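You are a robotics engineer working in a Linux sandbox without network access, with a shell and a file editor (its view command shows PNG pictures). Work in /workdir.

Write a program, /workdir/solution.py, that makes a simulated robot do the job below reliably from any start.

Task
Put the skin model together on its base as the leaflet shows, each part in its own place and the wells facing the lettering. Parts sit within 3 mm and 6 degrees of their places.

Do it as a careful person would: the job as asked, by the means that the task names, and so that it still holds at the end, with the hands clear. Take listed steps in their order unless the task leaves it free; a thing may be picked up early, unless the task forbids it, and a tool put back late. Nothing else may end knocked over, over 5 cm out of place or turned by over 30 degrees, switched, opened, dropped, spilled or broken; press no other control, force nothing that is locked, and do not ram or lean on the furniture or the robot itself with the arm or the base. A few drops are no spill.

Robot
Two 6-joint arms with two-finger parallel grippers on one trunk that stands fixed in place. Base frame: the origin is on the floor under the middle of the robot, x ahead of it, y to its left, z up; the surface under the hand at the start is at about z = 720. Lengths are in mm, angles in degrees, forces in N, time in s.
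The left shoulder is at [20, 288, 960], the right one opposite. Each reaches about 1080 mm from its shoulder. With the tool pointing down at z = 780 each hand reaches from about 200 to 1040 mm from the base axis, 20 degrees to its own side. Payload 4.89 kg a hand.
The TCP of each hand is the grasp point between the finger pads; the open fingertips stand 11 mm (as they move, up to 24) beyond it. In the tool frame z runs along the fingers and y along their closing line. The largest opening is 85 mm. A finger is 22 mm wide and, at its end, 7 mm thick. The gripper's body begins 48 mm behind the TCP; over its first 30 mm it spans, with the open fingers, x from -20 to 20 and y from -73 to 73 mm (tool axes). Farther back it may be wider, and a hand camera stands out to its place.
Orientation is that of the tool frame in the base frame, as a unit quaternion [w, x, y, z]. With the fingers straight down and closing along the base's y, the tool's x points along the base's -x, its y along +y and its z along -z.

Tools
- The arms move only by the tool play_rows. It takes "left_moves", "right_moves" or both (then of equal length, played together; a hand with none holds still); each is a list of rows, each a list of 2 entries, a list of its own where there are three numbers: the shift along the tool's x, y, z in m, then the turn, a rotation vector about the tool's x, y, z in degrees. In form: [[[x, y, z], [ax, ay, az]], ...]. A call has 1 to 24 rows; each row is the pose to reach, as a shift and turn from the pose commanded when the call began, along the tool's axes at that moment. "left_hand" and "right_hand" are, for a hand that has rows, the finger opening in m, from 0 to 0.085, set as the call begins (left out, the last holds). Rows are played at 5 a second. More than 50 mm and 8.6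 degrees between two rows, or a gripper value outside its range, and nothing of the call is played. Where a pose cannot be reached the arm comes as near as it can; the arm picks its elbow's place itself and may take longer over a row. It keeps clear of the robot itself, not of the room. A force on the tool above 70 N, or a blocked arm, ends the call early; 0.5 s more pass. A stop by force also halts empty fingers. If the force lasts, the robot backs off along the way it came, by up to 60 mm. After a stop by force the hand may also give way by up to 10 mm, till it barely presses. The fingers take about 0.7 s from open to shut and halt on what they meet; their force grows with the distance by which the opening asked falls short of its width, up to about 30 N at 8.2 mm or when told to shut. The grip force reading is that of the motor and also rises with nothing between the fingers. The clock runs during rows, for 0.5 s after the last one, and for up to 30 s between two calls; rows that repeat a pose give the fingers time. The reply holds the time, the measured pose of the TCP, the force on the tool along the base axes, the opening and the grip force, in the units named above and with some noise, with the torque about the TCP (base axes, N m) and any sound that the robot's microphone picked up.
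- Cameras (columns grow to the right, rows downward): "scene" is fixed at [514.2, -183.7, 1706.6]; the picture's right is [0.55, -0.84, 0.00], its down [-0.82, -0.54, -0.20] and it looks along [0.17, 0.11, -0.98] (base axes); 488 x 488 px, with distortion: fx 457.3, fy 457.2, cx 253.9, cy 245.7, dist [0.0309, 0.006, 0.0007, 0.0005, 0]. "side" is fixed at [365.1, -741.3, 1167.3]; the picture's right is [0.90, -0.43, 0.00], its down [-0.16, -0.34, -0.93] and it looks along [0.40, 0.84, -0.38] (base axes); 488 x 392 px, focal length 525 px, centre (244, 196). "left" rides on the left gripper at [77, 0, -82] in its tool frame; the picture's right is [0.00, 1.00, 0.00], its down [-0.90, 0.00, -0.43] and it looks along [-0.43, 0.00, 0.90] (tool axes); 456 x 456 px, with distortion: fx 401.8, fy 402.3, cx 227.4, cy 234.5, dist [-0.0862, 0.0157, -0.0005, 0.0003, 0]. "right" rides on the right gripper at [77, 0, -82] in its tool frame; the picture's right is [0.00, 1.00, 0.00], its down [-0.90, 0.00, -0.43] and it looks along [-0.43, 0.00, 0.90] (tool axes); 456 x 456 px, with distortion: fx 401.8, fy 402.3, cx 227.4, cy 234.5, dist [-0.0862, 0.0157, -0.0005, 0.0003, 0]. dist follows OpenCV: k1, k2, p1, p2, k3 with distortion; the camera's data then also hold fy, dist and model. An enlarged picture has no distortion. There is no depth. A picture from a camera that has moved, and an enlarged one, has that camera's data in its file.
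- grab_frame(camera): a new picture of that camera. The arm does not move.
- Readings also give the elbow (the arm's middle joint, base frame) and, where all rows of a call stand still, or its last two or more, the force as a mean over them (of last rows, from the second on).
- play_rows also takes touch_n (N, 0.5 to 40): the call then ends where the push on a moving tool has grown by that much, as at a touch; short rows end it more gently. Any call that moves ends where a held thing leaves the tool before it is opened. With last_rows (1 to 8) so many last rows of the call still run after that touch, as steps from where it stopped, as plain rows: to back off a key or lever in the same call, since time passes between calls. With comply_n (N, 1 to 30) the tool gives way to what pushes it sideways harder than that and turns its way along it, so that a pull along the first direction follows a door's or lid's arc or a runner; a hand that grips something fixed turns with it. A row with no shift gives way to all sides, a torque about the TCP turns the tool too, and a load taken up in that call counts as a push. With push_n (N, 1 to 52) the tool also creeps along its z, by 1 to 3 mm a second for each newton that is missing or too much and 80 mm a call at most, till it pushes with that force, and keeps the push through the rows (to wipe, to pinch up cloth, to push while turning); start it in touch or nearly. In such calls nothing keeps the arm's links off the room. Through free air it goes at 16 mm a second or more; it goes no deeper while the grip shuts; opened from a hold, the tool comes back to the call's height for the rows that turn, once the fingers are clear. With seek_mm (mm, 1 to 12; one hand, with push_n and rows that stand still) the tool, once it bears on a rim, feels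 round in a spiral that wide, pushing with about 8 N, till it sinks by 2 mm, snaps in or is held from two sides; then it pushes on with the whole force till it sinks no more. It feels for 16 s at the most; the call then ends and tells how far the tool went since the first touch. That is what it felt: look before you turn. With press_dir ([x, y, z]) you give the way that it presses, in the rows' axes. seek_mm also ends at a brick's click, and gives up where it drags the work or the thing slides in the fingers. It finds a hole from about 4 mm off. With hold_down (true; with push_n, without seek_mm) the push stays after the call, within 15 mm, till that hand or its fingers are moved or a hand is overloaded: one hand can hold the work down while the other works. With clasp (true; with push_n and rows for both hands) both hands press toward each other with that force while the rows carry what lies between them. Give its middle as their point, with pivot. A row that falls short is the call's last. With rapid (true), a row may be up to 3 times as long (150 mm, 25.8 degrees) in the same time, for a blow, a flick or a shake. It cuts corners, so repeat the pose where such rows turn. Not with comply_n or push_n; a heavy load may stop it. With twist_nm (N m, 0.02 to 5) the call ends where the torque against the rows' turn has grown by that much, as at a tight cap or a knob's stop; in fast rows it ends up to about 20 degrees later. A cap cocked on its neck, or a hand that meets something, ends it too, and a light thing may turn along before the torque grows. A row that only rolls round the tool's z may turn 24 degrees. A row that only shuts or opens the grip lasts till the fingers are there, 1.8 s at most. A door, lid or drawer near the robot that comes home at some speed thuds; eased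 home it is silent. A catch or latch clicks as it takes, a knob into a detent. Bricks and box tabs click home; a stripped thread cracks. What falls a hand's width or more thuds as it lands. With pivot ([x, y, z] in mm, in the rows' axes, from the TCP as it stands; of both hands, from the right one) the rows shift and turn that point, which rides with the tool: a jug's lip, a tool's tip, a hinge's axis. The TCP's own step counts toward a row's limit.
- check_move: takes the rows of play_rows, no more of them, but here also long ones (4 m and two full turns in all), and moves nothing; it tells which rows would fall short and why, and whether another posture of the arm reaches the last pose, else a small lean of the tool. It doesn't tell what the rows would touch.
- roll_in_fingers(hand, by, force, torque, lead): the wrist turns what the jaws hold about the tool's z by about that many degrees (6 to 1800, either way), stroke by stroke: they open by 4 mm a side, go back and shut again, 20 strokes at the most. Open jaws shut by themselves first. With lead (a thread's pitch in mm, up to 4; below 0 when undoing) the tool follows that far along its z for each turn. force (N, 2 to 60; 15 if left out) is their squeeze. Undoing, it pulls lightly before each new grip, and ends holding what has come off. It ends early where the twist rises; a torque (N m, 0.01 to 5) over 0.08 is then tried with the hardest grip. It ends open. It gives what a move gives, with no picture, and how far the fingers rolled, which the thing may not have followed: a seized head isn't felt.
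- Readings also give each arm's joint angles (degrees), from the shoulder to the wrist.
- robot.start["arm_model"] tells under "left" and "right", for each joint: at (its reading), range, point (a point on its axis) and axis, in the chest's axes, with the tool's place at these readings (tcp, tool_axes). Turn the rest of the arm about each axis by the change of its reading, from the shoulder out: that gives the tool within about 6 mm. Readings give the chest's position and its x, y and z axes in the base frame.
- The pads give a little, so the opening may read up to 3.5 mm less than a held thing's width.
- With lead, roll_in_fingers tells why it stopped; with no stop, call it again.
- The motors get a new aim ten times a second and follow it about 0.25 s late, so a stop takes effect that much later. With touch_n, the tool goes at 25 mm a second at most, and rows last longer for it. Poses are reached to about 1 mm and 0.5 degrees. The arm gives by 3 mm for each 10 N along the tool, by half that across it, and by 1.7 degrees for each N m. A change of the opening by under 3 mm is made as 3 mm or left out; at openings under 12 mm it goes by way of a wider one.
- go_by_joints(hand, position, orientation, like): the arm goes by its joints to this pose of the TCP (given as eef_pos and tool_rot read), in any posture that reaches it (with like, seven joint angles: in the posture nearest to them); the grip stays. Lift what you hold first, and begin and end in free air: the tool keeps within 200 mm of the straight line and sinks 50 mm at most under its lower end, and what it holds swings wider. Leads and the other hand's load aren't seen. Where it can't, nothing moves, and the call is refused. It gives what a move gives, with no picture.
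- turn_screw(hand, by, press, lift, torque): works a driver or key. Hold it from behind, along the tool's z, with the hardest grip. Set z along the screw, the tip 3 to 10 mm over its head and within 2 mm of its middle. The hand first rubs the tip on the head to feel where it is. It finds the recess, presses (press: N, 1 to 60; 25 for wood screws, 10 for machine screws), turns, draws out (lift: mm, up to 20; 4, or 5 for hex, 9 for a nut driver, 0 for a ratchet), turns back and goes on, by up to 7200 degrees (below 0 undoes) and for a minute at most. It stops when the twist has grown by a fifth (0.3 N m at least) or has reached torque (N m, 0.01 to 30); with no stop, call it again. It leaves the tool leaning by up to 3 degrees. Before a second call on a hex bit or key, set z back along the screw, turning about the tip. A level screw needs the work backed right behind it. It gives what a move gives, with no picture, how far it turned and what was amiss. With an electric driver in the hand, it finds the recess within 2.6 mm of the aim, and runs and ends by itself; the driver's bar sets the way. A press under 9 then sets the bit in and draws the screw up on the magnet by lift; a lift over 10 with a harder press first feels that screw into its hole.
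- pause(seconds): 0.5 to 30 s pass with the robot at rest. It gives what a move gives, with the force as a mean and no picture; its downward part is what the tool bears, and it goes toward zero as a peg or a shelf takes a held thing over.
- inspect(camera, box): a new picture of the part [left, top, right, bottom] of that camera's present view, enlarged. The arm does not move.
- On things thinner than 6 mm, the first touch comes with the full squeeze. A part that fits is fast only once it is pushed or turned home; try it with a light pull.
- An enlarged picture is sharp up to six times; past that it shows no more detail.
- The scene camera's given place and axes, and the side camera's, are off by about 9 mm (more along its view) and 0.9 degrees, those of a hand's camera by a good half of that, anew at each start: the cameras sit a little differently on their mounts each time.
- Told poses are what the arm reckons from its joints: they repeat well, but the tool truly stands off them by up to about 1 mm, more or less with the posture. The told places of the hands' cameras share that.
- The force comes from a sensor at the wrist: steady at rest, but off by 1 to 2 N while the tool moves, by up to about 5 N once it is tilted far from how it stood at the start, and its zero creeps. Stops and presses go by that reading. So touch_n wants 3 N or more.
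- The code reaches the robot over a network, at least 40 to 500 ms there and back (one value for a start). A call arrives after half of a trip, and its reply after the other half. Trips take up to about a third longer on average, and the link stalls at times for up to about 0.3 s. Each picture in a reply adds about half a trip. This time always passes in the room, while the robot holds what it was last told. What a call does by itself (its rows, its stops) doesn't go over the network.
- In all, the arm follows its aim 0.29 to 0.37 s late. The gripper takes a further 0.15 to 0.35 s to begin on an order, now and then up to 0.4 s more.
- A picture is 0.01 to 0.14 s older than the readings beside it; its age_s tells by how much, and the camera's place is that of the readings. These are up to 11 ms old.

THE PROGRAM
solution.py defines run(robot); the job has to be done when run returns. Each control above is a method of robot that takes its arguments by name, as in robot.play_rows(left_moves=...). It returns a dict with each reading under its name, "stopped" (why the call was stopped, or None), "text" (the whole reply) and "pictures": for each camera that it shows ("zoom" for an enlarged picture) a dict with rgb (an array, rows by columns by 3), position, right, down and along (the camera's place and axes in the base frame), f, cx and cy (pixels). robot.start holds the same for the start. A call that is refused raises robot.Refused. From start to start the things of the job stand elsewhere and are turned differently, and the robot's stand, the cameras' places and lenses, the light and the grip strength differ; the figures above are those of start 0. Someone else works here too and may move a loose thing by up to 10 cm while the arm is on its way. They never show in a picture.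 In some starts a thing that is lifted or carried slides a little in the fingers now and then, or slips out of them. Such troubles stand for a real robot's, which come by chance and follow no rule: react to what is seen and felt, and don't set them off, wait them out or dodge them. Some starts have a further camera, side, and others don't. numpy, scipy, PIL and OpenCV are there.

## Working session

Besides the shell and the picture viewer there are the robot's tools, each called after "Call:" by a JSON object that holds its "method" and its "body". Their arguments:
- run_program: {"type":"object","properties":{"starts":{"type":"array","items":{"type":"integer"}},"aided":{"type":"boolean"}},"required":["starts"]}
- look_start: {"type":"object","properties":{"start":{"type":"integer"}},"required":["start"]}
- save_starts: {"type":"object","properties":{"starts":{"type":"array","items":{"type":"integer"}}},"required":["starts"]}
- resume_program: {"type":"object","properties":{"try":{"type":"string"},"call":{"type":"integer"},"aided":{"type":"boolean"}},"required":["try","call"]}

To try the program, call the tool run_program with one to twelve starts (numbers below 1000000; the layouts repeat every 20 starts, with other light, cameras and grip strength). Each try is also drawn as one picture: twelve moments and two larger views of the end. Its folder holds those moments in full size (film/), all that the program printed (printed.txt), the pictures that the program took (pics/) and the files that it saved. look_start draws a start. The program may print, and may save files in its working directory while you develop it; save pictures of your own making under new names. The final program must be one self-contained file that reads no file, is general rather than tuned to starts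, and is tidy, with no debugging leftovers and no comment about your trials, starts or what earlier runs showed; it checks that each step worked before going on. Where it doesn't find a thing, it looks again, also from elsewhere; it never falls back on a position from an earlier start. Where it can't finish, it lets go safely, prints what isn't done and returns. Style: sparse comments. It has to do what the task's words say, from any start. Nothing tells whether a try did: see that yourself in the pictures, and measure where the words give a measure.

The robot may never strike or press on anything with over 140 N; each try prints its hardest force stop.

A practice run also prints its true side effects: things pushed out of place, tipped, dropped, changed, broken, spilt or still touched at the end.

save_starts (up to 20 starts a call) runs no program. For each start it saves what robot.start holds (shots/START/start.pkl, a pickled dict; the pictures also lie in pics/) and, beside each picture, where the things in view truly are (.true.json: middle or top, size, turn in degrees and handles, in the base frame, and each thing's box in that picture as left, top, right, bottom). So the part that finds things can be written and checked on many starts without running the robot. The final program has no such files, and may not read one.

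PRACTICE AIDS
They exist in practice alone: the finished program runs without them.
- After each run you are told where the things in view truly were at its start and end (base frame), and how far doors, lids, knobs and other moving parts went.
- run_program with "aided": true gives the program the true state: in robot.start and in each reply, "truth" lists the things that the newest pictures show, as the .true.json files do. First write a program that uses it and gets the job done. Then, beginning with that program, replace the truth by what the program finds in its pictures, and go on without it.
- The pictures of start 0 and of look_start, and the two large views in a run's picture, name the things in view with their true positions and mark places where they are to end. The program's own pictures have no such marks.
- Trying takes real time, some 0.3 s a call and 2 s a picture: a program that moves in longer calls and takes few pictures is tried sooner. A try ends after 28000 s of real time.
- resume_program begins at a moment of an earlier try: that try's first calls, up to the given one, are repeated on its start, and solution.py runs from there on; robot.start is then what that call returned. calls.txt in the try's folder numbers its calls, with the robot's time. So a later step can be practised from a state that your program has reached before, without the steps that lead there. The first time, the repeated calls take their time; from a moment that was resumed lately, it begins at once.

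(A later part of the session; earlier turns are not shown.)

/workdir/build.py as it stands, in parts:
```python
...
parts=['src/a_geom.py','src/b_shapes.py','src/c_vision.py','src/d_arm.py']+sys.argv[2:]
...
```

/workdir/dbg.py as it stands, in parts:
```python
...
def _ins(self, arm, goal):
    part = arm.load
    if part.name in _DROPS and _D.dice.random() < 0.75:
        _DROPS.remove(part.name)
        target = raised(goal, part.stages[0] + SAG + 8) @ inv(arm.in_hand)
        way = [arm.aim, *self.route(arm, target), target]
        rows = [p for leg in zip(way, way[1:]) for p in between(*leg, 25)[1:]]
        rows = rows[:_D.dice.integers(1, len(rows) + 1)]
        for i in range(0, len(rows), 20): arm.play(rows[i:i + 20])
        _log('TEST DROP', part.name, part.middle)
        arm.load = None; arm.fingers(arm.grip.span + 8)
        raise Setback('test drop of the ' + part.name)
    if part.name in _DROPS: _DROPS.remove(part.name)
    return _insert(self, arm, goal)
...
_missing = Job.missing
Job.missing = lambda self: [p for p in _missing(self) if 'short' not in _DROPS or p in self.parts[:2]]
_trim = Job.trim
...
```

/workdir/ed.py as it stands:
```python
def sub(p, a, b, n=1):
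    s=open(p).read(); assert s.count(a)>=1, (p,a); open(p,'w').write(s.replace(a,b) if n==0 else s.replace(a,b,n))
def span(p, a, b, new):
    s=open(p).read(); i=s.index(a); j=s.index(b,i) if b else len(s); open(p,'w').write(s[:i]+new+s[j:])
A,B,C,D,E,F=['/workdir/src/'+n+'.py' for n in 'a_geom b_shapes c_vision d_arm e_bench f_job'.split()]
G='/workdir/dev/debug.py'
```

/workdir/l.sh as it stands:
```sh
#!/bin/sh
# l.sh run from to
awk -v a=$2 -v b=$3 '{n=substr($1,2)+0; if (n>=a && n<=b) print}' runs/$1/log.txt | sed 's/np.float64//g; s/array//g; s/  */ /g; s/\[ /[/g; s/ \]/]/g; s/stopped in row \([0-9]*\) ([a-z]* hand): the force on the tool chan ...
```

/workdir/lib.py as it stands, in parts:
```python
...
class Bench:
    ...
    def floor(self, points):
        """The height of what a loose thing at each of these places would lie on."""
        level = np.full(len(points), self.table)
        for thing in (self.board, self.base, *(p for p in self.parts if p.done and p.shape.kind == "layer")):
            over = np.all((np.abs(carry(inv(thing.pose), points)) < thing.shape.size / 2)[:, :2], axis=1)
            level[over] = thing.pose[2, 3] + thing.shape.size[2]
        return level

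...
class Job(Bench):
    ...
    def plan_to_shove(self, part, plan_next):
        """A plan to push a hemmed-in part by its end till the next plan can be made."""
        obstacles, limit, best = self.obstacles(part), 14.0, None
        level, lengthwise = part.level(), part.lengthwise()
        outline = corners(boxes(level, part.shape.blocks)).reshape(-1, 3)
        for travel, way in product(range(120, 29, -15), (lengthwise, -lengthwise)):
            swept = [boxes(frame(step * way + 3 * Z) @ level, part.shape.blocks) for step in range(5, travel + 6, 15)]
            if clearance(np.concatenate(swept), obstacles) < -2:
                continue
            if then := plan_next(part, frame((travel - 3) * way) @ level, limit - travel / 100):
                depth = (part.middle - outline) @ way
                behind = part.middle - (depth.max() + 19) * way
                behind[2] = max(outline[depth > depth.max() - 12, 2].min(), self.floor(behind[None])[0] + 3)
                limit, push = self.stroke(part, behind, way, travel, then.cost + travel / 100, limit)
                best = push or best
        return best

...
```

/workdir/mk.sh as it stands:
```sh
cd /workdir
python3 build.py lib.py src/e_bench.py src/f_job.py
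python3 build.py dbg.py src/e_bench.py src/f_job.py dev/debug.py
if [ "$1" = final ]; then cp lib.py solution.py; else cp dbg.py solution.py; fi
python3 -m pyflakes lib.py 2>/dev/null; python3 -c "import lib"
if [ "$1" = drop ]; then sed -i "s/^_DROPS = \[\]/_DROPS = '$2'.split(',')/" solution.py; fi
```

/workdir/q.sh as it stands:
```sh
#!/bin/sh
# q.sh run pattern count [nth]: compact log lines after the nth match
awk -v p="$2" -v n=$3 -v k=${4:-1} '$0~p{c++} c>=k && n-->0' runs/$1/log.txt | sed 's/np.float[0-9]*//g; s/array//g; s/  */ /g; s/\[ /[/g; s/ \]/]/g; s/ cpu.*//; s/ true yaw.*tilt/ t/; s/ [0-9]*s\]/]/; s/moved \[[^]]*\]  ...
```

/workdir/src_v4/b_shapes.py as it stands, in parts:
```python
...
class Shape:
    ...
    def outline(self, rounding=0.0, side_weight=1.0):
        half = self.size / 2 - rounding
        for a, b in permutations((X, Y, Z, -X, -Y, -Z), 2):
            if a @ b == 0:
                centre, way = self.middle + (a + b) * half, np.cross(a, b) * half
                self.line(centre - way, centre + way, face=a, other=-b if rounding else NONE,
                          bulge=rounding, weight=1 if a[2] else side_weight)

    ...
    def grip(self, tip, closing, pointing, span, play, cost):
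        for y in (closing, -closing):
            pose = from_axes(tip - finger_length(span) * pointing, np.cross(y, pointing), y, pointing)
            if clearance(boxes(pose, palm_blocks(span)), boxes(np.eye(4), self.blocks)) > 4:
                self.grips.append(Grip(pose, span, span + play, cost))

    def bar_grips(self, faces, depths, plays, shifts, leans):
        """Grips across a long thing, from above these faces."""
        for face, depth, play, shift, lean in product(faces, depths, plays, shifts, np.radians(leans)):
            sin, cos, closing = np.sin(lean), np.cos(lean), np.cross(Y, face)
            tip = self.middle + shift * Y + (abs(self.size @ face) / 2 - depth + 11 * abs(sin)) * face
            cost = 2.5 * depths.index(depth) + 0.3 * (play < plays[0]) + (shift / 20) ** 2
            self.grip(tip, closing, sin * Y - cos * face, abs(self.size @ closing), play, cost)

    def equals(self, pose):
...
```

```bash
cd /workdir && PYTHONPATH=. python3 - <<'E'
from ed import *
sub(F,'''                behind[2] = max(outline[depth > depth.max() - 12, 2].min(), self.floor(behind[None])[0] + 3)
''','''                end = outline[depth > depth.max() - 12, 2]
                behind[2] = max(min(end.min() + 6.5, end.max() - 5.5), self.floor(behind[None])[0] + 3)
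''')
sub(B,'''            self.grip(tip, closing, sin * Y - cos * face, abs(self.size @ closing), play, cost)
''','''            deepest = shift - 11 * cos * np.sign(sin)
            if abs(deepest) <= self.size[1] / 2:
                self.grip(tip, closing, sin * Y - cos * face, abs(self.size @ closing), play, cost)
''')
E
grep -n "bar_grips" src/b_shapes.py; sed -n '/^def peg_shape/,/^def leaflet_parts/p' src/b_shapes.py; sed -n '/^def layer_shape/,/^def fat_shape/p' src/b_shapes.py
```

```text
78:    def bar_grips(self, faces, depths, plays, shifts, leans):
155:    shape.bar_grips([Z], (deep, 8), (12, 7), (0, 14, -14, 28, -28), (0, 15, -15, 30, -30))
156:    shape.bar_grips([Z, -Z], (deep, 7, 4), [6], (0, 28, -28), [0])
157:    shape.bar_grips([Z, -Z, X, -X], [deep], [12], (0, 28, -28), (0, 45, -45))
206:    shape.bar_grips([Z], [10], [8], (0, 20, -20, 42, -42), range(-30, 31, 10))
def peg_shape(height, colour, stem_colour, profile, collar):
    shape = Shape("peg", (14, 14, height), 1.5)
    shape.axis = Z
    shape.blocks = [(-7, 7, -7, 7, 0, 21.5), (-2.2, 2.2, -2.2, 2.2, 21.5, height)]
    for z in np.arange(profile[0][0], profile[0][-1], 3):
        shape.tube(z * Z, (z + 3) * Z, np.interp(z + 1.5, *profile))
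    shape.tube(24 * Z, (height - 2) * Z, STEM / 2, weight=min(1, 25 / (height - 26)))
    shape.ring(1.2 * Z, profile[1][0], -Z, rim=True)
    shape.ring(21.4 * Z, collar, Z, rim=True, weight=0.6)
    shape.ring((height - 1.3) * Z, 1.9, Z, rim=True, weight=0.3)
    shape.tube_paint(colour, 3 * Z, 20 * Z, 7)
    shape.stripe(stem_colour, 25 * Z, (height - 2) * Z)
    shape.anchors = [(colour, 7, [(0, 0, z) for z in (8, 12, 16, 20)])]
    if stem_colour == colour:
        for aside in (-6, -3, 0, 3, 6):
            shape.stripe(colour, (height + 4) * Z, (height + 10) * Z, bulge=aside, weight=-3)
        shape.stripe(colour, -7 * Z, -10 * Z, weight=-3)
    else:
        shape.anchors.append(("hole", 2.5, [(0, 0, z) for z in range(26, height, 8)]))
    for lean in (0, 15, 40, 50, 70, 90):
        sin, cos = np.sin(np.radians(lean)), np.cos(np.radians(lean))
        beyond = 11 * cos if lean < 35 else 5.5
        start = max(25.5 if lean < 35 else 24, height - 32)
        corner = beyond * Y + (start + min((beyond + 7) * sin / max(cos, 0.01), 22 * sin)) * Z
        shape.grip(corner - 11 * (cos * Y + sin * Z), X, sin * Y - cos * Z, STEM, 11, lean / 200)
    for shift, (depth, play, cost) in product((0, 8, -8, -14), ((5, 10, 1), (5, 5, 2), (1.5, 5, 4))):
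        shape.grip(depth * Y + (11 + shift) * Z, X, Y, 14, play, cost + abs(shift) / 8)
    for depth, shift in product((5, 2), (-5, 2)):
        shape.grip(depth * Y + (height + shift) * Z, X, Y, STEM, 8, 5 - depth / 3 + shift / 5)
    for depth, shift in product((4.5, 1.5), (0, 6, -6)):
        shape.grip(depth * Y + shift * X + shape.middle, Z, Y, height, 10, 8 - 1.5 * depth + abs(shift) / 6)
    return shape


class Thing:
    """A shape at a pose. A part also has a seat on a host, and heights at which it engages."""

    def __init__(self, name, shape, host=None, seat=None, stages=()):
        self.name, self.shape = name, shape
        self.host, self.seat, self.stages = host, seat, stages
        self.pose = self.last_seen = None
        self.done = self.lost = False
        self.tries = 0
        self.mistaken = []

    @property
    def middle(self):
        return carry(self.pose, self.shape.middle)

    @property
    def solid(self):
        return boxes(self.pose, self.shape.blocks)

    @property
    def goal(self):
        return self.host.pose @ self.seat

    def level(self):
        """Its pose, spun so that the blocks of a round thing lie level."""
        return self.shape.equals(self.pose)[0]

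    def flips(self):
        """Its pose after half a turn round each of its axes."""
        return self.pose @ frame(self.shape.middle, 180 * np.eye(3)) @ frame(-self.shape.middle)

    def lengthwise(self):
        axes = self.level()[:3, :3].T
        return unit(axes[np.argmax(self.shape.size * (np.abs(axes[:, 2]) < 0.7))] * (X + Y))

    def surroundings(self, margin):
        return corners(grown(self.solid, margin))

    def nearest(self, pose):
        """Of all poses that equal this one, that which takes the least turn to reach."""
        if self.shape.axis is None:
            return pose
        now, wanted = self.pose[:3, :3] @ self.shape.axis, pose[:3, :3] @ self.shape.axis
        if self.shape.kind == "vessel" and now @ wanted < 0:
            wanted = -wanted
        turn = unit(np.cross(now, wanted)) * angle(now, wanted)
        return frame(carry(pose, self.shape.middle), turn) @ frame(-self.middle) @ self.pose

    def off(self, pose):
        """The shift and the angle between where it is and that pose."""
        return self.middle - carry(pose, self.shape.middle), norm(turn_of(self.pose @ inv(self.nearest(pose))))

    def tick_off(self):
        """Count it as done if it is in its seat."""
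        if self.host.done:
            shift, turn = self.off(self.goal)
            if norm(shift) < (1.6 if self.shape.kind == "vessel" else 2.4) and turn < 4.5:
                self.pose, self.done, self.tries = self.goal, True, 0
        return self.done


def leaflet_parts(base):
def layer_shape(height, colour):
    shape = Shape("layer", (56, 152, height), 4)
    shape.outline(side_weight=0.3)
    for face, level in ((Z, height), (-Z, 0)):
        for x, y in POSTS:
            shape.ring((x, y, level - 0.7 * face[2]), 4.5, face)
        for x in (-8, 22):
            shape.stripe(colour, (x, -72, level), (x, 72, level), face=face)
    for face in (X, -X):
        shape.stripe(colour, shape.middle + 28 * face - 72 * Y, shape.middle + 28 * face + 72 * Y,
                     face=face, weight=0.3)
    deep = min(height - 3, 20)
    shape.bar_grips([Z], (deep, 8), (12, 7), (0, 14, -14, 28, -28), (0, 15, -15, 30, -30))
    shape.bar_grips([Z, -Z], (deep, 7, 4), [6], (0, 28, -28), [0])
    shape.bar_grips([Z, -Z, X, -X], [deep], [12], (0, 28, -28), (0, 45, -45))
    shape.anchors = [("hole", 4.5, [(x, y, z) for x, y in POSTS for z in (height, 0)]),
                     (colour, height / 2, [(0, y, height / 2) for y in range(-56, 57, 28)])]
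    return shape


def fat_shape():
```

```bash
cd /workdir && sh mk.sh drop short,onfat
```

```text
(no output)
```

Call:
{"method": "resume_program", "body": {"try": "036_start7004", "call": 142, "aided": true}}

```text
start 7004: the program ran to its end; ended at 550 s after 83 calls; force stops 0; side effects: none; picture: runs/043_start7004/film.png
truly, at the start (base frame, mm): fat layer middle [870.0, 170.0, 741.0], turned -90.0 degrees; dermis layer middle [870.0, -90.0, 746.0], turned -90.0 degrees; epidermis layer middle [801.0, 40.0, 734.0], turned -90.0 degrees; model artery middle [750.0, 240.0, 742.0], turned -90.0 degrees; model vein middle [750.0, -160.0, 742.0], turned -90.0 degrees; hair follicle middle [660.0, 265.0, 762.0], turned -90.0 degrees; sweat gland middle [692.0, -243.0, 743.0], turned 42.0 degrees; nerve ending middle [583.0, 248.0, 740.0], turned 86.0 degrees; hair follicle middle [660.0, -185.0, 762.0], turned -90.0 degrees; yellow toner plug middle [642.0, -284.0, 726.0], turned 90.0 degrees; purple toner plug middle [642.0, -327.0, 726.0], turned 90.0 degrees; red toner plug middle [642.0, -369.0, 726.0], turned 90.0 degrees; yellow toner plug middle [702.0, -306.0, 726.0], turned 90.0 degrees; purple toner plug middle [702.0, -348.0, 726.0], turned 90.0 degrees; orange toner plug middle [642.0, -412.0, 726.0], turned 90.0 degrees; red toner plug middle [702.0, -390.0, 726.0], turned 90.0 degrees
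truly, at the end (base frame, mm): fat layer middle [705.0, 40.0, 763.0], turned -90.0 degrees; dermis layer middle [870.0, -90.0, 746.0], turned -90.0 degrees; epidermis layer middle [801.0, 40.0, 734.0], turned -90.0 degrees; model artery middle [705.0, 56.0, 776.0], turned -90.0 degrees; model vein middle [750.0, -160.0, 742.0], turned -90.0 degrees; hair follicle middle [660.0, 265.0, 762.0], turned -90.0 degrees; sweat gland middle [692.0, -243.0, 743.0], turned 42.0 degrees; nerve ending middle [583.0, 248.0, 740.0], turned 86.0 degrees; hair follicle middle [660.0, -185.0, 762.0], turned -90.0 degrees; green toner plug middle [642.0, -497.0, 726.0], turned 90.0 degrees; blue toner plug middle [642.0, -454.0, 726.0], turned 90.0 degrees; orange toner plug middle [642.0, -412.0, 726.0], turned 90.0 degrees; red toner plug middle [642.0, -369.0, 726.0], turned 90.0 degrees; purple toner plug middle [642.0, -327.0, 726.0], turned 90.0 degrees; purple face towel middle [700.0, 476.0, 743.0], its own corners [[628.0, 554.0, 728.0], [622.0, 397.0, 739.0], [764.0, 405.0, 753.0], [716.0, 532.0, 763.0]], 29% lying open; white towel dish middle [700.0, 475.0, 740.0], turned -90.0 degrees
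The skin model is put together.
```

Call:
{"method": "resume_program", "body": {"try": "036_start7004", "call": 261, "aided": true}}

```text
start 7004: the program ran to its end; ended at 899 s after 83 calls; force stops 0; side effects: none; picture: runs/044_start7004/film.png
truly, at the start (base frame, mm): fat layer middle [870.0, 170.0, 741.0], turned -90.0 degrees; dermis layer middle [870.0, -90.0, 746.0], turned -90.0 degrees; epidermis layer middle [801.0, 40.0, 734.0], turned -90.0 degrees; model artery middle [750.0, 240.0, 742.0], turned -90.0 degrees; model vein middle [750.0, -160.0, 742.0], turned -90.0 degrees; hair follicle middle [660.0, 265.0, 762.0], turned -90.0 degrees; sweat gland middle [692.0, -243.0, 743.0], turned 42.0 degrees; nerve ending middle [583.0, 248.0, 740.0], turned 86.0 degrees; hair follicle middle [660.0, -185.0, 762.0], turned -90.0 degrees; yellow toner plug middle [642.0, -284.0, 726.0], turned 90.0 degrees; purple toner plug middle [642.0, -327.0, 726.0], turned 90.0 degrees; red toner plug middle [642.0, -369.0, 726.0], turned 90.0 degrees; yellow toner plug middle [702.0, -306.0, 726.0], turned 90.0 degrees; purple toner plug middle [702.0, -348.0, 726.0], turned 90.0 degrees; orange toner plug middle [642.0, -412.0, 726.0], turned 90.0 degrees; red toner plug middle [702.0, -390.0, 726.0], turned 90.0 degrees
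truly, at the end (base frame, mm): fat layer middle [705.0, 40.0, 763.0], turned -90.0 degrees; dermis layer middle [870.0, -90.0, 746.0], turned -90.0 degrees; epidermis layer middle [801.0, 40.0, 734.0], turned -90.0 degrees; model artery middle [705.0, 57.0, 776.0], turned -90.0 degrees; model vein middle [750.0, -160.0, 742.0], turned -90.0 degrees; hair follicle middle [660.0, 265.0, 762.0], turned -90.0 degrees; sweat gland middle [692.0, -243.0, 743.0], turned 42.0 degrees; nerve ending middle [583.0, 248.0, 740.0], turned 86.0 degrees; hair follicle middle [660.0, -185.0, 762.0], turned -90.0 degrees; green toner plug middle [642.0, -497.0, 726.0], turned 90.0 degrees; blue toner plug middle [642.0, -454.0, 726.0], turned 90.0 degrees; orange toner plug middle [642.0, -412.0, 726.0], turned 90.0 degrees; red toner plug middle [642.0, -369.0, 726.0], turned 90.0 degrees; purple toner plug middle [642.0, -327.0, 726.0], turned 90.0 degrees; purple face towel middle [700.0, 476.0, 743.0], its own corners [[628.0, 554.0, 728.0], [622.0, 397.0, 739.0], [764.0, 405.0, 753.0], [716.0, 532.0, 763.0]], 29% lying open; white towel dish middle [700.0, 475.0, 740.0], turned -90.0 degrees
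The skin model is put together.
```

```bash
cd /workdir && for r in 043 044; do ./q.sh ${r}_start7004 "examine artery" 40 | grep -v " model "; echo; done
```

```text
[40] examine artery 0.97 at [730.6 142.9 735.7] z [0.2 1.9] err [-1.4 -0.1 1.7] t 60
[43] examine artery 0.97 at [731.3 142.9 734.9] z [-0 1.9] err [-0.7 -0.1 0.9] t 60
[43] plan_to_seat artery none
[43] plan_to_spot artery none
[43] plan_to_shove artery ('left', ([792.8, 149.2, 759.9]), ([661 , 157.1, 761.9]), (([-0, 0, 0]), (-93.42988579264852)))
[46] recheck artery 0.89 at [732.7 146.5 735.4] z [0.1 2] err [0.7 3.5 1.4] t 60
[47] play left [792.9, 149.4, 784.4] F [0.0, -0.9, 0.5] w 0.0 
[48] play left [792.6, 149.6, 759.9] F [-0.4, -0.3, 0.5] w 0.0 
[49] play left [694.8, 155.1, 761.1] F [-0.6, -1.1, -0.2] w 0.0 
[50] play left [671.1, 156.5, 762.8] F [-0.4, -0.4, 4.1] w 0.0 TOUCH7
[51] advance artery done=False
[53] examine artery 0.96 at [621.5 148.9 734.1] z [-0.6 2] err [0.5 -0.1 0.1] t 67
[56] examine artery 0.96 at [621.1 148.9 734.5] z [-0.4 1.9] err [0.1 -0.1 0.5] t 67
[56] plan_to_seat artery 2.6 left grip [0 24.2 27.8] open 20.0 pick [-0.5 -10.4] -3 place [0 -10] 0 at [705 56.3 777.5]
[59] recheck artery 0.97 at [620.6 148.7 735.6] z [-0.5 0] err [-0.4 -0.3 1.6] t 67
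[62] play left [596.1, 150.1, 756.0] F [-0.3, 0.3, -0.2] w 19.9 
[63] play left [596.1, 150.1, 756.2] F [-0.3, 0.5, 0.2] w 11.5 
[70] check_load artery 0.87 at [706.3 56.6 808.8] z [0.1 -0.3] err [0.3 0.6 0.8] t 67
[72] play left [680.2, 55.9, 800.9] F [0.3, 0.4, 1.0] w 11.5 TOUCH5
[78] confirm artery 0.85 at [705.2 56.2 776.7] z [-0.3 -0.3] err [0.2 0.2 0.7] t 67
[79] advance artery done=True (([0, 0, 0]), (2.766527244554421e-18))

[41] examine artery 0.97 at [681.1 141.7 734.5] z [-0.8 2.3] err [0.1 -0.3 0.5] t 67
[44] examine artery 0.96 at [680.9 141.7 734.4] z [-0.1 2.3] err [-0.1 -0.3 0.4] t 67
[44] plan_to_seat artery none
[44] plan_to_spot artery none
[44] plan_to_shove artery ('left', ([742.1, 150.2, 760.6]), ([625.1, 153 , 762.6]), (([-0, 0, 0]), (-91.36775248318975)))
[47] recheck artery 0.77 at [681 142.1 736] z [-0.1 2.3] err [0 0.1 2] t 67
[47] recheck artery 0.76 at [681 142.1 736] z [-0.1 2.3] err [0 0.1 2] t 67
[48] play left [742.2, 150.7, 785.1] F [-0.7, -0.6, 1.1] w 0.0 
[49] play left [742.3, 151.0, 759.9] F [-0.4, -1.3, 1.4] w 0.0 
[50] play left [722.8, 151.4, 762.6] F [-0.6, -0.1, 4.1] w 0.0 TOUCH6
[51] advance artery done=False
[53] examine artery 0.96 at [673 141.2 735.3] z [-0.4 2.3] err [-0 0.2 1.3] t 67
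[56] examine artery 0.95 at [673.2 141.3 734.8] z [-0.3 2.3] err [0.2 0.3 0.8] t 67
[56] plan_to_seat artery 7.3 left grip [0 -37.8 27.8] open 20.0 pick [0 9.7] -0 place [-0 10] 0 at [704.9 56.1 778.1]
[59] recheck artery 0.96 at [673.3 141.5 736] z [-0.2 0] err [0.3 0.5 2] t 67
[62] play left [635.4, 141.7, 757.2] F [-0.6, -1.1, 0.6] w 19.7 
[63] play left [635.5, 141.7, 757.3] F [-0.1, -1.3, 0.7] w 11.5 
[70] check_load artery 0.82 at [703.8 55.6 810.2] z [0.5 0.1] err [-0.2 -0.4 2.2] t 67
[70] check_load artery 0.82 at [703.8 55.6 810.2] z [0.5 0.1] err [-0.2 -0.4 2.2] t 67
[70] check_load artery 0.82 at [703.8 55.6 810.3] z [0.5 0.2] err [-0.2 -0.4 2.3] t 67
[72] play left [667.4, 56.8, 798.8] F [-1.2, -1.7, 0.6] w 11.5 TOUCH5
[78] confirm artery 0.84 at [705.1 56.4 777.5] z [-0.1 0] err [0.1 -0.6 1.5] t 67
[79] advance artery done=True (([0, 0, 0]), (4.5617551301906836e-18))
```

```bash
cd /workdir && PYTHONPATH=. python3 - <<'E'
from ed import *
sub(F,'''                end = outline[depth > depth.max() - 12, 2]
                behind[2] = max(min(end.min() + 6.5, end.max() - 5.5), self.floor(behind[None])[0] + 3)
''','''                end, floor = outline[depth > depth.max() - 12, 2], self.floor(behind[None])[0]
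                behind[2] = np.clip(end.max() - 5.5, floor + 3, max(floor + 6.5, end.min()))
''')
sub(G,"self.parts[:2]","self.parts[:2 if 'onfat' in _DROPS else 3]")
sub(G,"_D.dice.random() < 0.75","_D.dice.random() < (1 if 'short' in _DROPS else 0.75)")
E
sh mk.sh drop short,artery,artery,artery,vein,vein,vein
```

```text
(no output)
```

Call:
{"method": "run_program", "body": {"starts": [9000,9003,9005,9008,9010,9012,9016,9019], "aided": true}}

```text
start 9000: the program ran to its end; ended at 644 s after 350 calls; force stops 0; side effects: none; picture: runs/045_start9000/film.png
truly, at the start (base frame, mm): fat layer middle [870.0, 120.0, 741.0], turned -90.0 degrees; dermis layer middle [900.0, -180.0, 746.0], turned -88.0 degrees; epidermis layer middle [801.0, -10.0, 734.0], turned -90.0 degrees; model artery middle [750.0, 190.0, 742.0], turned -90.0 degrees; model vein middle [750.0, -210.0, 742.0], turned -90.0 degrees; hair follicle middle [660.0, 215.0, 762.0], turned -90.0 degrees; sweat gland middle [663.0, -299.0, 743.0], turned 109.0 degrees; nerve ending middle [653.0, 270.0, 740.0], turned -69.0 degrees; hair follicle middle [660.0, -235.0, 762.0], turned -90.0 degrees; skin model base middle [705.0, -10.0, 776.0], turned -90.0 degrees; yellow toner plug middle [642.0, -334.0, 726.0], turned 90.0 degrees; purple toner plug middle [642.0, -377.0, 726.0], turned 90.0 degrees; parts board middle [765.0, -10.0, 731.0], turned -90.0 degrees; red toner plug middle [642.0, -419.0, 726.0], turned 90.0 degrees; yellow toner plug middle [702.0, -356.0, 726.0], turned 90.0 degrees; purple toner plug middle [702.0, -398.0, 726.0], turned 90.0 degrees
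truly, at the end (base frame, mm): fat layer middle [705.0, -10.0, 763.0], turned -90.0 degrees; dermis layer middle [900.0, -180.0, 746.0], turned -88.0 degrees; epidermis layer middle [801.0, -10.0, 734.0], turned -90.0 degrees; model artery middle [705.0, 6.0, 776.0], turned -90.0 degrees; model vein middle [705.0, -26.0, 776.0], turned -90.0 degrees; hair follicle middle [660.0, 215.0, 762.0], turned -90.0 degrees; sweat gland middle [663.0, -299.0, 743.0], turned 109.0 degrees; nerve ending middle [653.0, 270.0, 740.0], turned -69.0 degrees; hair follicle middle [660.0, -235.0, 762.0], turned -90.0 degrees; orange toner plug middle [642.0, -462.0, 726.0], turned 90.0 degrees; blue toner plug middle [642.0, -504.0, 726.0], turned 90.0 degrees; red toner plug middle [642.0, -419.0, 726.0], turned 90.0 degrees; green toner plug middle [642.0, -547.0, 726.0], turned 90.0 degrees; purple toner plug middle [642.0, -377.0, 726.0], turned 90.0 degrees; yellow toner plug middle [642.0, -334.0, 726.0], turned 91.0 degrees; purple face towel middle [700.0, 426.0, 743.0], its own corners [[628.0, 504.0, 728.0], [622.0, 347.0, 739.0], [764.0, 355.0, 753.0], [716.0, 482.0, 763.0]], 29% lying open
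The skin model is put together.

start 9003: the program ran to its end; ended at 633 s after 322 calls; force stops 0; side effects: none; picture: runs/045_start9003/film.png
truly, at the start (base frame, mm): fat layer middle [870.0, 120.0, 741.0], turned -90.0 degrees; dermis layer middle [874.0, -180.0, 746.0], turned -92.0 degrees; epidermis layer middle [801.0, -10.0, 734.0], turned -90.0 degrees; model artery middle [750.0, 190.0, 742.0], turned -90.0 degrees; model vein middle [750.0, -210.0, 742.0], turned -90.0 degrees; hair follicle middle [660.0, 215.0, 762.0], turned -90.0 degrees; sweat gland middle [666.0, -161.0, 751.0], turned -122.0 degrees; nerve ending middle [606.0, 288.0, 740.0], turned -168.0 degrees; hair follicle middle [660.0, -235.0, 762.0], turned -90.0 degrees; yellow toner plug middle [642.0, -334.0, 726.0], turned 90.0 degrees; purple toner plug middle [642.0, -377.0, 726.0], turned 90.0 degrees; yellow toner plug middle [702.0, -356.0, 726.0], turned 90.0 degrees; red toner plug middle [642.0, -419.0, 726.0], turned 90.0 degrees; purple toner plug middle [702.0, -398.0, 726.0], turned 90.0 degrees; orange toner plug middle [642.0, -462.0, 726.0], turned 90.0 degrees; red toner plug middle [702.0, -440.0, 726.0], turned 90.0 degrees
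truly, at the end (base frame, mm): fat layer middle [705.0, -10.0, 763.0], turned -90.0 degrees; dermis layer middle [874.0, -180.0, 746.0], turned -92.0 degrees; epidermis layer middle [801.0, -10.0, 734.0], turned -90.0 degrees; model artery middle [706.0, 6.0, 776.0], turned -90.0 degrees; model vein middle [705.0, -27.0, 776.0], turned -90.0 degrees; hair follicle middle [660.0, 215.0, 762.0], turned -90.0 degrees; sweat gland middle [666.0, -161.0, 751.0], turned -122.0 degrees; nerve ending middle [606.0, 288.0, 740.0], turned -168.0 degrees; hair follicle middle [660.0, -235.0, 762.0], turned -90.0 degrees; orange toner plug middle [642.0, -462.0, 726.0], turned 90.0 degrees; blue toner plug middle [642.0, -504.0, 726.0], turned 90.0 degrees; red toner plug middle [642.0, -419.0, 726.0], turned 90.0 degrees; green toner plug middle [642.0, -547.0, 726.0], turned 90.0 degrees; purple toner plug middle [642.0, -377.0, 726.0], turned 90.0 degrees; yellow toner plug middle [642.0, -334.0, 726.0], turned 90.0 degrees; purple face towel middle [700.0, 426.0, 743.0], its own corners [[628.0, 504.0, 728.0], [622.0, 347.0, 739.0], [764.0, 355.0, 753.0], [716.0, 482.0, 763.0]], 29% lying open
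The skin model is put together.

start 9005: the program ran to its end; ended at 441 s after 220 calls; force stops 0; side effects: none; picture: runs/045_start9005/film.png
truly, at the start (base frame, mm): fat layer middle [870.0, 170.0, 741.0], turned -90.0 degrees; dermis layer middle [895.0, -99.0, 746.0], turned -84.0 degrees; epidermis layer middle [801.0, 40.0, 734.0], turned -90.0 degrees; model artery middle [750.0, 240.0, 742.0], turned -90.0 degrees; model vein middle [750.0, -160.0, 742.0], turned -90.0 degrees; hair follicle middle [660.0, 265.0, 762.0], turned -90.0 degrees; sweat gland middle [694.0, -126.0, 751.0], turned 119.0 degrees; nerve ending middle [620.0, 190.0, 748.0], turned -56.0 degrees; hair follicle middle [660.0, -185.0, 762.0], turned -90.0 degrees; yellow toner plug middle [642.0, -284.0, 726.0], turned 90.0 degrees; purple toner plug middle [642.0, -327.0, 726.0], turned 90.0 degrees; yellow toner plug middle [702.0, -306.0, 726.0], turned 90.0 degrees; red toner plug middle [642.0, -369.0, 726.0], turned 90.0 degrees; purple toner plug middle [702.0, -348.0, 726.0], turned 90.0 degrees; red toner plug middle [702.0, -390.0, 726.0], turned 90.0 degrees; orange toner plug middle [642.0, -412.0, 726.0], turned 90.0 degrees
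truly, at the end (base frame, mm): fat layer middle [705.0, 41.0, 763.0], turned -90.0 degrees; dermis layer middle [895.0, -99.0, 746.0], turned -84.0 degrees; epidermis layer middle [801.0, 40.0, 734.0], turned -90.0 degrees; model artery middle [705.0, 56.0, 776.0], turned 90.0 degrees; model vein middle [704.0, 24.0, 776.0], turned 90.0 degrees; hair follicle middle [660.0, 265.0, 762.0], turned -90.0 degrees; sweat gland middle [694.0, -126.0, 751.0], turned 119.0 degrees; nerve ending middle [616.0, 192.0, 748.0], turned -55.0 degrees; hair follicle middle [660.0, -185.0, 762.0], turned -90.0 degrees; green toner plug middle [642.0, -497.0, 726.0], turned 90.0 degrees; blue toner plug middle [642.0, -454.0, 726.0], turned 90.0 degrees; orange toner plug middle [642.0, -412.0, 726.0], turned 90.0 degrees; red toner plug middle [642.0, -369.0, 726.0], turned 90.0 degrees; purple toner plug middle [642.0, -327.0, 726.0], turned 90.0 degrees; purple face towel middle [700.0, 476.0, 743.0], its own corners [[628.0, 554.0, 728.0], [622.0, 397.0, 739.0], [764.0, 405.0, 753.0], [716.0, 532.0, 763.0]], 29% lying open; white towel dish middle [700.0, 475.0, 740.0], turned -90.0 degrees
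The skin model is put together.

start 9008: the program ran to its end; ended at 457 s after 232 calls; force stops 0; side effects: none; picture: runs/045_start9008/film.png
truly, at the start (base frame, mm): fat layer middle [870.0, 170.0, 741.0], turned -90.0 degrees; dermis layer middle [898.0, -138.0, 746.0], turned 93.0 degrees; epidermis layer middle [801.0, 40.0, 734.0], turned -90.0 degrees; model artery middle [750.0, 240.0, 742.0], turned -90.0 degrees; model vein middle [750.0, -160.0, 742.0], turned -90.0 degrees; hair follicle middle [660.0, 265.0, 762.0], turned -90.0 degrees; sweat gland middle [690.0, -249.0, 743.0], turned 161.0 degrees; nerve ending middle [587.0, 367.0, 740.0], turned 22.0 degrees; hair follicle middle [660.0, -185.0, 762.0], turned -90.0 degrees; purple toner plug middle [702.0, -348.0, 726.0], turned 90.0 degrees; red toner plug middle [702.0, -390.0, 726.0], turned 90.0 degrees; red toner plug middle [642.0, -369.0, 726.0], turned 90.0 degrees; yellow toner plug middle [702.0, -306.0, 726.0], turned 90.0 degrees; purple toner plug middle [642.0, -327.0, 726.0], turned 90.0 degrees; orange toner plug middle [642.0, -412.0, 726.0], turned 90.0 degrees; orange toner plug middle [702.0, -433.0, 726.0], turned 90.0 degrees
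truly, at the end (base frame, mm): fat layer middle [705.0, 40.0, 763.0], turned -90.0 degrees; dermis layer middle [898.0, -138.0, 746.0], turned 93.0 degrees; epidermis layer middle [801.0, 40.0, 734.0], turned -90.0 degrees; model artery middle [706.0, 56.0, 776.0], turned -90.0 degrees; model vein middle [705.0, 24.0, 776.0], turned 90.0 degrees; hair follicle middle [660.0, 265.0, 762.0], turned -90.0 degrees; sweat gland middle [690.0, -249.0, 743.0], turned 161.0 degrees; nerve ending middle [587.0, 367.0, 740.0], turned 22.0 degrees; hair follicle middle [660.0, -185.0, 762.0], turned -90.0 degrees; green toner plug middle [642.0, -497.0, 726.0], turned 90.0 degrees; blue toner plug middle [642.0, -454.0, 726.0], turned 90.0 degrees; orange toner plug middle [642.0, -412.0, 726.0], turned 90.0 degrees; red toner plug middle [642.0, -369.0, 726.0], turned 90.0 degrees; purple toner plug middle [642.0, -327.0, 726.0], turned 90.0 degrees; purple face towel middle [700.0, 476.0, 743.0], its own corners [[628.0, 554.0, 728.0], [622.0, 397.0, 739.0], [764.0, 405.0, 753.0], [716.0, 532.0, 763.0]], 29% lying open; white towel dish middle [700.0, 475.0, 740.0], turned -90.0 degrees
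The skin model is put together.

start 9010: the program ran to its end; ended at 642 s after 321 calls; force stops 0; side effects: none; picture: runs/045_start9010/film.png
truly, at the start (base frame, mm): fat layer middle [870.0, 170.0, 741.0], turned -90.0 degrees; dermis layer middle [870.0, -90.0, 746.0], turned -90.0 degrees; epidermis layer middle [801.0, 40.0, 734.0], turned -90.0 degrees; model artery middle [750.0, 240.0, 742.0], turned -90.0 degrees; model vein middle [750.0, -160.0, 742.0], turned -90.0 degrees; hair follicle middle [660.0, 265.0, 762.0], turned -90.0 degrees; sweat gland middle [676.0, -241.0, 743.0], turned 137.0 degrees; nerve ending middle [567.0, 314.0, 740.0], turned -53.0 degrees; hair follicle middle [660.0, -185.0, 762.0], turned -90.0 degrees; purple toner plug middle [702.0, -348.0, 726.0], turned 90.0 degrees; red toner plug middle [702.0, -390.0, 726.0], turned 90.0 degrees; yellow toner plug middle [702.0, -306.0, 726.0], turned 90.0 degrees; red toner plug middle [642.0, -369.0, 726.0], turned 90.0 degrees; purple toner plug middle [642.0, -327.0, 726.0], turned 90.0 degrees; orange toner plug middle [702.0, -433.0, 726.0], turned 90.0 degrees; orange toner plug middle [642.0, -412.0, 726.0], turned 90.0 degrees
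truly, at the end (base frame, mm): fat layer middle [705.0, 40.0, 763.0], turned -90.0 degrees; dermis layer middle [870.0, -90.0, 746.0], turned -90.0 degrees; epidermis layer middle [801.0, 40.0, 734.0], turned -90.0 degrees; model artery middle [705.0, 56.0, 776.0], turned -90.0 degrees; model vein middle [706.0, 23.0, 776.0], turned -90.0 degrees; hair follicle middle [660.0, 265.0, 762.0], turned -90.0 degrees; sweat gland middle [676.0, -241.0, 743.0], turned 137.0 degrees; nerve ending middle [567.0, 314.0, 740.0], turned -53.0 degrees; hair follicle middle [660.0, -185.0, 762.0], turned -90.0 degrees; green toner plug middle [642.0, -497.0, 726.0], turned 90.0 degrees; blue toner plug middle [642.0, -454.0, 726.0], turned 90.0 degrees; orange toner plug middle [642.0, -412.0, 726.0], turned 90.0 degrees; red toner plug middle [642.0, -369.0, 726.0], turned 90.0 degrees; purple toner plug middle [642.0, -327.0, 726.0], turned 90.0 degrees; purple face towel middle [700.0, 476.0, 743.0], its own corners [[628.0, 554.0, 728.0], [622.0, 397.0, 739.0], [764.0, 405.0, 753.0], [716.0, 532.0, 763.0]], 29% lying open; white towel dish middle [700.0, 475.0, 740.0], turned -90.0 degrees
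The skin model is put together.

start 9012: the program ran to its end; ended at 402 s after 194 calls; force stops 0; side effects: none; picture: runs/045_start9012/film.png
truly, at the start (base frame, mm): fat layer middle [870.0, 120.0, 741.0], turned -90.0 degrees; dermis layer middle [870.0, -140.0, 746.0], turned -90.0 degrees; epidermis layer middle [801.0, -10.0, 734.0], turned -90.0 degrees; model artery middle [750.0, 190.0, 742.0], turned -90.0 degrees; model vein middle [750.0, -210.0, 742.0], turned -90.0 degrees; hair follicle middle [660.0, 215.0, 762.0], turned -90.0 degrees; sweat gland middle [660.0, -185.0, 751.0], turned -90.0 degrees; nerve ending middle [588.0, 295.0, 740.0], turned -47.0 degrees; hair follicle middle [660.0, -235.0, 762.0], turned -90.0 degrees; purple face towel middle [700.0, 426.0, 743.0], its own corners [[628.0, 504.0, 728.0], [622.0, 347.0, 739.0], [764.0, 355.0, 753.0], [716.0, 482.0, 763.0]], 29% lying open; white towel dish middle [700.0, 425.0, 740.0], turned -90.0 degrees; purple toner plug middle [642.0, -377.0, 726.0], turned 90.0 degrees; yellow toner plug middle [642.0, -334.0, 726.0], turned 90.0 degrees; red toner plug middle [642.0, -419.0, 726.0], turned 90.0 degrees; yellow toner plug middle [702.0, -356.0, 726.0], turned 90.0 degrees; purple toner plug middle [702.0, -398.0, 726.0], turned 90.0 degrees
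truly, at the end (base frame, mm): fat layer middle [705.0, -10.0, 763.0], turned -90.0 degrees; dermis layer middle [870.0, -140.0, 746.0], turned -90.0 degrees; epidermis layer middle [801.0, -10.0, 734.0], turned -90.0 degrees; model artery middle [706.0, 7.0, 776.0], turned -90.0 degrees; model vein middle [705.0, -25.0, 776.0], turned -90.0 degrees; hair follicle middle [660.0, 215.0, 762.0], turned -90.0 degrees; sweat gland middle [660.0, -185.0, 751.0], turned -90.0 degrees; nerve ending middle [588.0, 295.0, 740.0], turned -47.0 degrees; hair follicle middle [660.0, -235.0, 762.0], turned -90.0 degrees; orange toner plug middle [642.0, -462.0, 726.0], turned 90.0 degrees; blue toner plug middle [642.0, -504.0, 726.0], turned 90.0 degrees; red toner plug middle [642.0, -419.0, 726.0], turned 90.0 degrees; green toner plug middle [642.0, -547.0, 726.0], turned 90.0 degrees; purple toner plug middle [642.0, -377.0, 726.0], turned 90.0 degrees; yellow toner plug middle [642.0, -334.0, 726.0], turned 90.0 degrees; purple face towel middle [700.0, 426.0, 743.0], its own corners [[628.0, 504.0, 728.0], [622.0, 347.0, 739.0], [764.0, 355.0, 753.0], [716.0, 482.0, 763.0]], 29% lying open
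The skin model is put together.

start 9016: the program ran to its end; ended at 585 s after 300 calls; force stops 0; side effects: none; picture: runs/045_start9016/film.png
truly, at the start (base frame, mm): fat layer middle [868.0, 261.0, 741.0], turned -115.0 degrees; dermis layer middle [880.0, -90.0, 746.0], turned -105.0 degrees; epidermis layer middle [801.0, 90.0, 734.0], turned -90.0 degrees; model artery middle [750.0, 290.0, 742.0], turned -90.0 degrees; model vein middle [750.0, -110.0, 742.0], turned -90.0 degrees; hair follicle middle [660.0, 315.0, 762.0], turned -90.0 degrees; sweat gland middle [692.0, -77.0, 751.0], turned 14.0 degrees; nerve ending middle [587.0, 162.0, 740.0], turned -177.0 degrees; hair follicle middle [660.0, -135.0, 762.0], turned -90.0 degrees; yellow toner plug middle [642.0, -234.0, 726.0], turned 90.0 degrees; purple toner plug middle [642.0, -277.0, 726.0], turned 90.0 degrees; red toner plug middle [642.0, -319.0, 726.0], turned 90.0 degrees; yellow toner plug middle [702.0, -256.0, 726.0], turned 90.0 degrees; purple toner plug middle [702.0, -298.0, 726.0], turned 90.0 degrees; orange toner plug middle [642.0, -362.0, 726.0], turned 90.0 degrees; red toner plug middle [702.0, -340.0, 726.0], turned 90.0 degrees
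truly, at the end (base frame, mm): fat layer middle [705.0, 90.0, 763.0], turned -90.0 degrees; dermis layer middle [880.0, -90.0, 746.0], turned -105.0 degrees; epidermis layer middle [801.0, 90.0, 734.0], turned -90.0 degrees; model artery middle [705.0, 106.0, 776.0], turned -90.0 degrees; model vein middle [705.0, 75.0, 776.0], turned 91.0 degrees; hair follicle middle [660.0, 315.0, 762.0], turned -90.0 degrees; sweat gland middle [692.0, -77.0, 751.0], turned 14.0 degrees; nerve ending middle [587.0, 164.0, 740.0], turned -176.0 degrees; hair follicle middle [660.0, -135.0, 762.0], turned -90.0 degrees; green toner plug middle [642.0, -447.0, 726.0], turned 90.0 degrees; blue toner plug middle [642.0, -404.0, 726.0], turned 90.0 degrees; orange toner plug middle [642.0, -362.0, 726.0], turned 90.0 degrees; red toner plug middle [642.0, -319.0, 726.0], turned 90.0 degrees; purple face towel middle [700.0, 526.0, 743.0], its own corners [[628.0, 604.0, 728.0], [622.0, 447.0, 739.0], [764.0, 455.0, 753.0], [716.0, 582.0, 763.0]], 29% lying open; white towel dish middle [700.0, 525.0, 740.0], turned -90.0 degrees; green toner plug middle [702.0, -468.0, 726.0], turned 90.0 degrees
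The skin model is put together.

start 9019: the program ran to its end; ended at 596 s after 315 calls; force stops 0; side effects: none; picture: runs/045_start9019/film.png
truly, at the start (base frame, mm): fat layer middle [873.0, 239.0, 741.0], turned 89.0 degrees; dermis layer middle [898.0, -3.0, 746.0], turned 93.0 degrees; epidermis layer middle [801.0, 40.0, 734.0], turned -90.0 degrees; model artery middle [750.0, 240.0, 742.0], turned -90.0 degrees; model vein middle [750.0, -160.0, 742.0], turned -90.0 degrees; hair follicle middle [660.0, 265.0, 762.0], turned -90.0 degrees; sweat gland middle [682.0, -81.0, 751.0], turned 71.0 degrees; nerve ending middle [647.0, 179.0, 748.0], turned 20.0 degrees; hair follicle middle [660.0, -185.0, 762.0], turned -90.0 degrees; red toner plug middle [702.0, -390.0, 726.0], turned 90.0 degrees; orange toner plug middle [702.0, -433.0, 726.0], turned 90.0 degrees; purple toner plug middle [702.0, -348.0, 726.0], turned 90.0 degrees; orange toner plug middle [642.0, -412.0, 726.0], turned 90.0 degrees; red toner plug middle [642.0, -369.0, 726.0], turned 90.0 degrees; blue toner plug middle [642.0, -454.0, 726.0], turned 90.0 degrees; blue toner plug middle [702.0, -476.0, 726.0], turned 90.0 degrees
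truly, at the end (base frame, mm): fat layer middle [705.0, 40.0, 763.0], turned -90.0 degrees; dermis layer middle [898.0, -3.0, 746.0], turned 93.0 degrees; epidermis layer middle [801.0, 40.0, 734.0], turned -90.0 degrees; model artery middle [705.0, 56.0, 776.0], turned -90.0 degrees; model vein middle [705.0, 24.0, 776.0], turned 90.0 degrees; hair follicle middle [660.0, 265.0, 762.0], turned -90.0 degrees; sweat gland middle [682.0, -81.0, 751.0], turned 71.0 degrees; nerve ending middle [647.0, 179.0, 748.0], turned 21.0 degrees; hair follicle middle [660.0, -185.0, 762.0], turned -90.0 degrees; green toner plug middle [642.0, -497.0, 726.0], turned 90.0 degrees; blue toner plug middle [642.0, -454.0, 726.0], turned 90.0 degrees; orange toner plug middle [642.0, -412.0, 726.0], turned 90.0 degrees; red toner plug middle [642.0, -369.0, 726.0], turned 90.0 degrees; purple toner plug middle [642.0, -327.0, 726.0], turned 90.0 degrees; purple face towel middle [700.0, 476.0, 743.0], its own corners [[628.0, 554.0, 728.0], [622.0, 397.0, 739.0], [764.0, 405.0, 753.0], [716.0, 532.0, 763.0]], 29% lying open; white towel dish middle [700.0, 475.0, 740.0], turned -90.0 degrees
The skin model is put together.
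```

```bash
cd /workdir && cp dev/final_036.py solution.py; for r in runs/045_*; do echo $r; grep -E "TEST DROP|SETBACK|plan_to_(shove|drag)|TRUE skin|passed its" $r/log.txt | grep -v "test drop" | sed 's/array//g; s/np.float64//g; s/  */ /g; s/ [0-9]*s\]/]/; s/, ((.*//' | cut -c1-100; done
```

```text
runs/045_start9000
[5] TRUE skin model base [705.0, -10.0, 776.0] -90.0
[86] TEST DROP artery [750.5 190.5 828.2]
[110] TEST DROP artery [744.9 190.7 804.2]
[134] TEST DROP artery [745.9 190. 828.7]
[187] TEST DROP vein [ 749.7 -209.6 804.7]
[219] SETBACK the fingers met something on their way down
[238] SETBACK the fingers met something on their way down
[261] TEST DROP vein [ 748. -324.9 761.2]
[297] TEST DROP vein [715.5 -94.3 852.9]
runs/045_start9003
[5] TRUE skin model base [705.0, -10.0, 776.0] -90.0
[90] TEST DROP artery [750.2 190.2 779.9]
[113] TEST DROP artery [720.4 74.9 852.8]
[137] TEST DROP artery [721.6 75.4 812. ]
[190] TEST DROP vein [711.5 -48.2 852.6]
[244] TEST DROP vein [704.8 -25.9 830.5]
[277] TEST DROP vein [705.1 -25.3 808.7]
runs/045_start9005
[5] TRUE skin model base [705.0, 40.0, 776.0] -90.0
[85] TEST DROP artery [716. 103. 852.6]
[109] TEST DROP artery [704.7 56.4 823. ]
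[132] TEST DROP artery [705.2 56.3 807.9]
[173] TEST DROP vein [715.5 -21.3 852.1]
[206] TEST DROP vein [704.7 24.4 807.8]
runs/045_start9008
[5] TRUE skin model base [705.0, 40.0, 776.0] -90.0
[82] TEST DROP artery [704.1 56.5 852.8]
[127] TEST DROP vein [705.1 24.5 809. ]
[157] TEST DROP vein [706.6 24.7 807.9]
[188] TEST DROP vein [705.2 24.2 808.3]
runs/045_start9010
[5] TRUE skin model base [705.0, 40.0, 776.0] -90.0
[80] TEST DROP artery [703.4 55.8 853.1]
[103] TEST DROP artery [705.6 56.2 808.6]
[126] TEST DROP artery [705. 56.1 808.7]
[169] TEST DROP vein [ 749.7 -160. 853.6]
[200] SETBACK the fingers met something on their way down
[218] SETBACK the fingers met something on their way down
[241] TEST DROP vein [ 726.9 -160.6 853.4]
[278] TEST DROP vein [704.9 24.7 830.1]
runs/045_start9012
[5] TRUE skin model base [705.0, -10.0, 776.0] -90.0
[82] TEST DROP artery [732.8 121.2 853.2]
[106] TEST DROP artery [735. 120.4 769.8]
[129] TEST DROP artery [734.8 119. 832.1]
[181] TEST DROP vein [705.3 -26.2 808.9]
runs/045_start9016
[5] TRUE skin model base [705.0, 90.0, 776.0] -90.0
[83] TEST DROP artery [748.5 290.1 853.1]
[106] TEST DROP artery [728.1 170.9 854.8]
[131] TEST DROP artery [705. 106.3 838.3]
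[183] TEST DROP vein [732.1 -40.4 853.4]
[218] TEST DROP vein [732.2 -40.6 853.1]
[252] TEST DROP vein [731.6 -40. 853.5]
runs/045_start9019
[5] TRUE skin model base [705.0, 40.0, 776.0] -90.0
[85] TEST DROP artery [727.3 148.4 852.4]
[99] plan_to_shove artery ('left', ([788.1, 154.7, 757.9]), ([656.1, 152.7, 759.9])
[121] TEST DROP artery [607. 146.4 821.7]
[144] TEST DROP artery [588.6 146. 784.2]
[197] TEST DROP vein [716.5 -21.5 852.5]
[232] TEST DROP vein [807.4 46.1 784.4]
[266] TEST DROP vein [803.7 55.6 783.7]
```

```bash
cd /workdir && ./l.sh 045_start9010 186 240 | grep -E "plan_to|play|SETB|recheck" | sed 's/moved.*z-axis/z/; s/ cpu.*//; s/ true yaw.*//; s/ place.*//'; python3 - <<'E'
import cv2,glob,numpy as np
ims=[]
for r,a,b in (('045_start9010',186,199),('045_start9000',200,218)):
    fs=[f for f in sorted(glob.glob(f'runs/{r}/o*_examine.jpg')) if a<=int(f.split('/o')[-1][:3])<=b]
    ims.append(cv2.resize(cv2.imread(fs[-1]),(640,320)))
cv2.imwrite('v/a.png',np.hstack(ims))
E
```

```text
[194 398s] plan_to_seat vein 3.4 right grip [0 0 26.3] open 20.0 pick [0 0.] -1
[197 403s] recheck vein 0.95 at [740.5 -275.1 726.4] z [0 -0.] err [-0.5 -0.1 0.4]
[200 411s] play right [740.4, -274.6, 747.6] F [0.0, 0.5, 0.9] w 20.3 TOUCH16
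[200 411s] SETBACK the fingers met something on their way down
[212 431s] plan_to_seat vein 4.0 right grip [0 -24.2 27.8] open 20.0 pick [0.2 10.] -1
[215 436s] recheck vein 0.97 at [741.1 -275.1 726.4] z [-0 0.] err [0.1 -0.1 0.4]
[218 444s] play right [764.8, -275.4, 748.9] F [1.2, 0.4, 2.1] w 19.5 TOUCH15
[218 444s] SETBACK the fingers met something on their way down
[231 466s] plan_to_seat vein 4.0 right grip [0 -24.2 27.8] open 20.0 pick [-0.2 -10.] -1
[234 472s] recheck vein 0.96 at [741.2 -275.2 726.5] z [0 -0.] err [0.2 -0.2 0.5]
[237 479s] play right [716.4, -274.8, 748.1] F [-0.6, 0.2, 2.0] w 20.0 
[238 481s] play right [716.5, -275.2, 748.2] F [-0.5, -1.1, 4.4] w 12.0 
```

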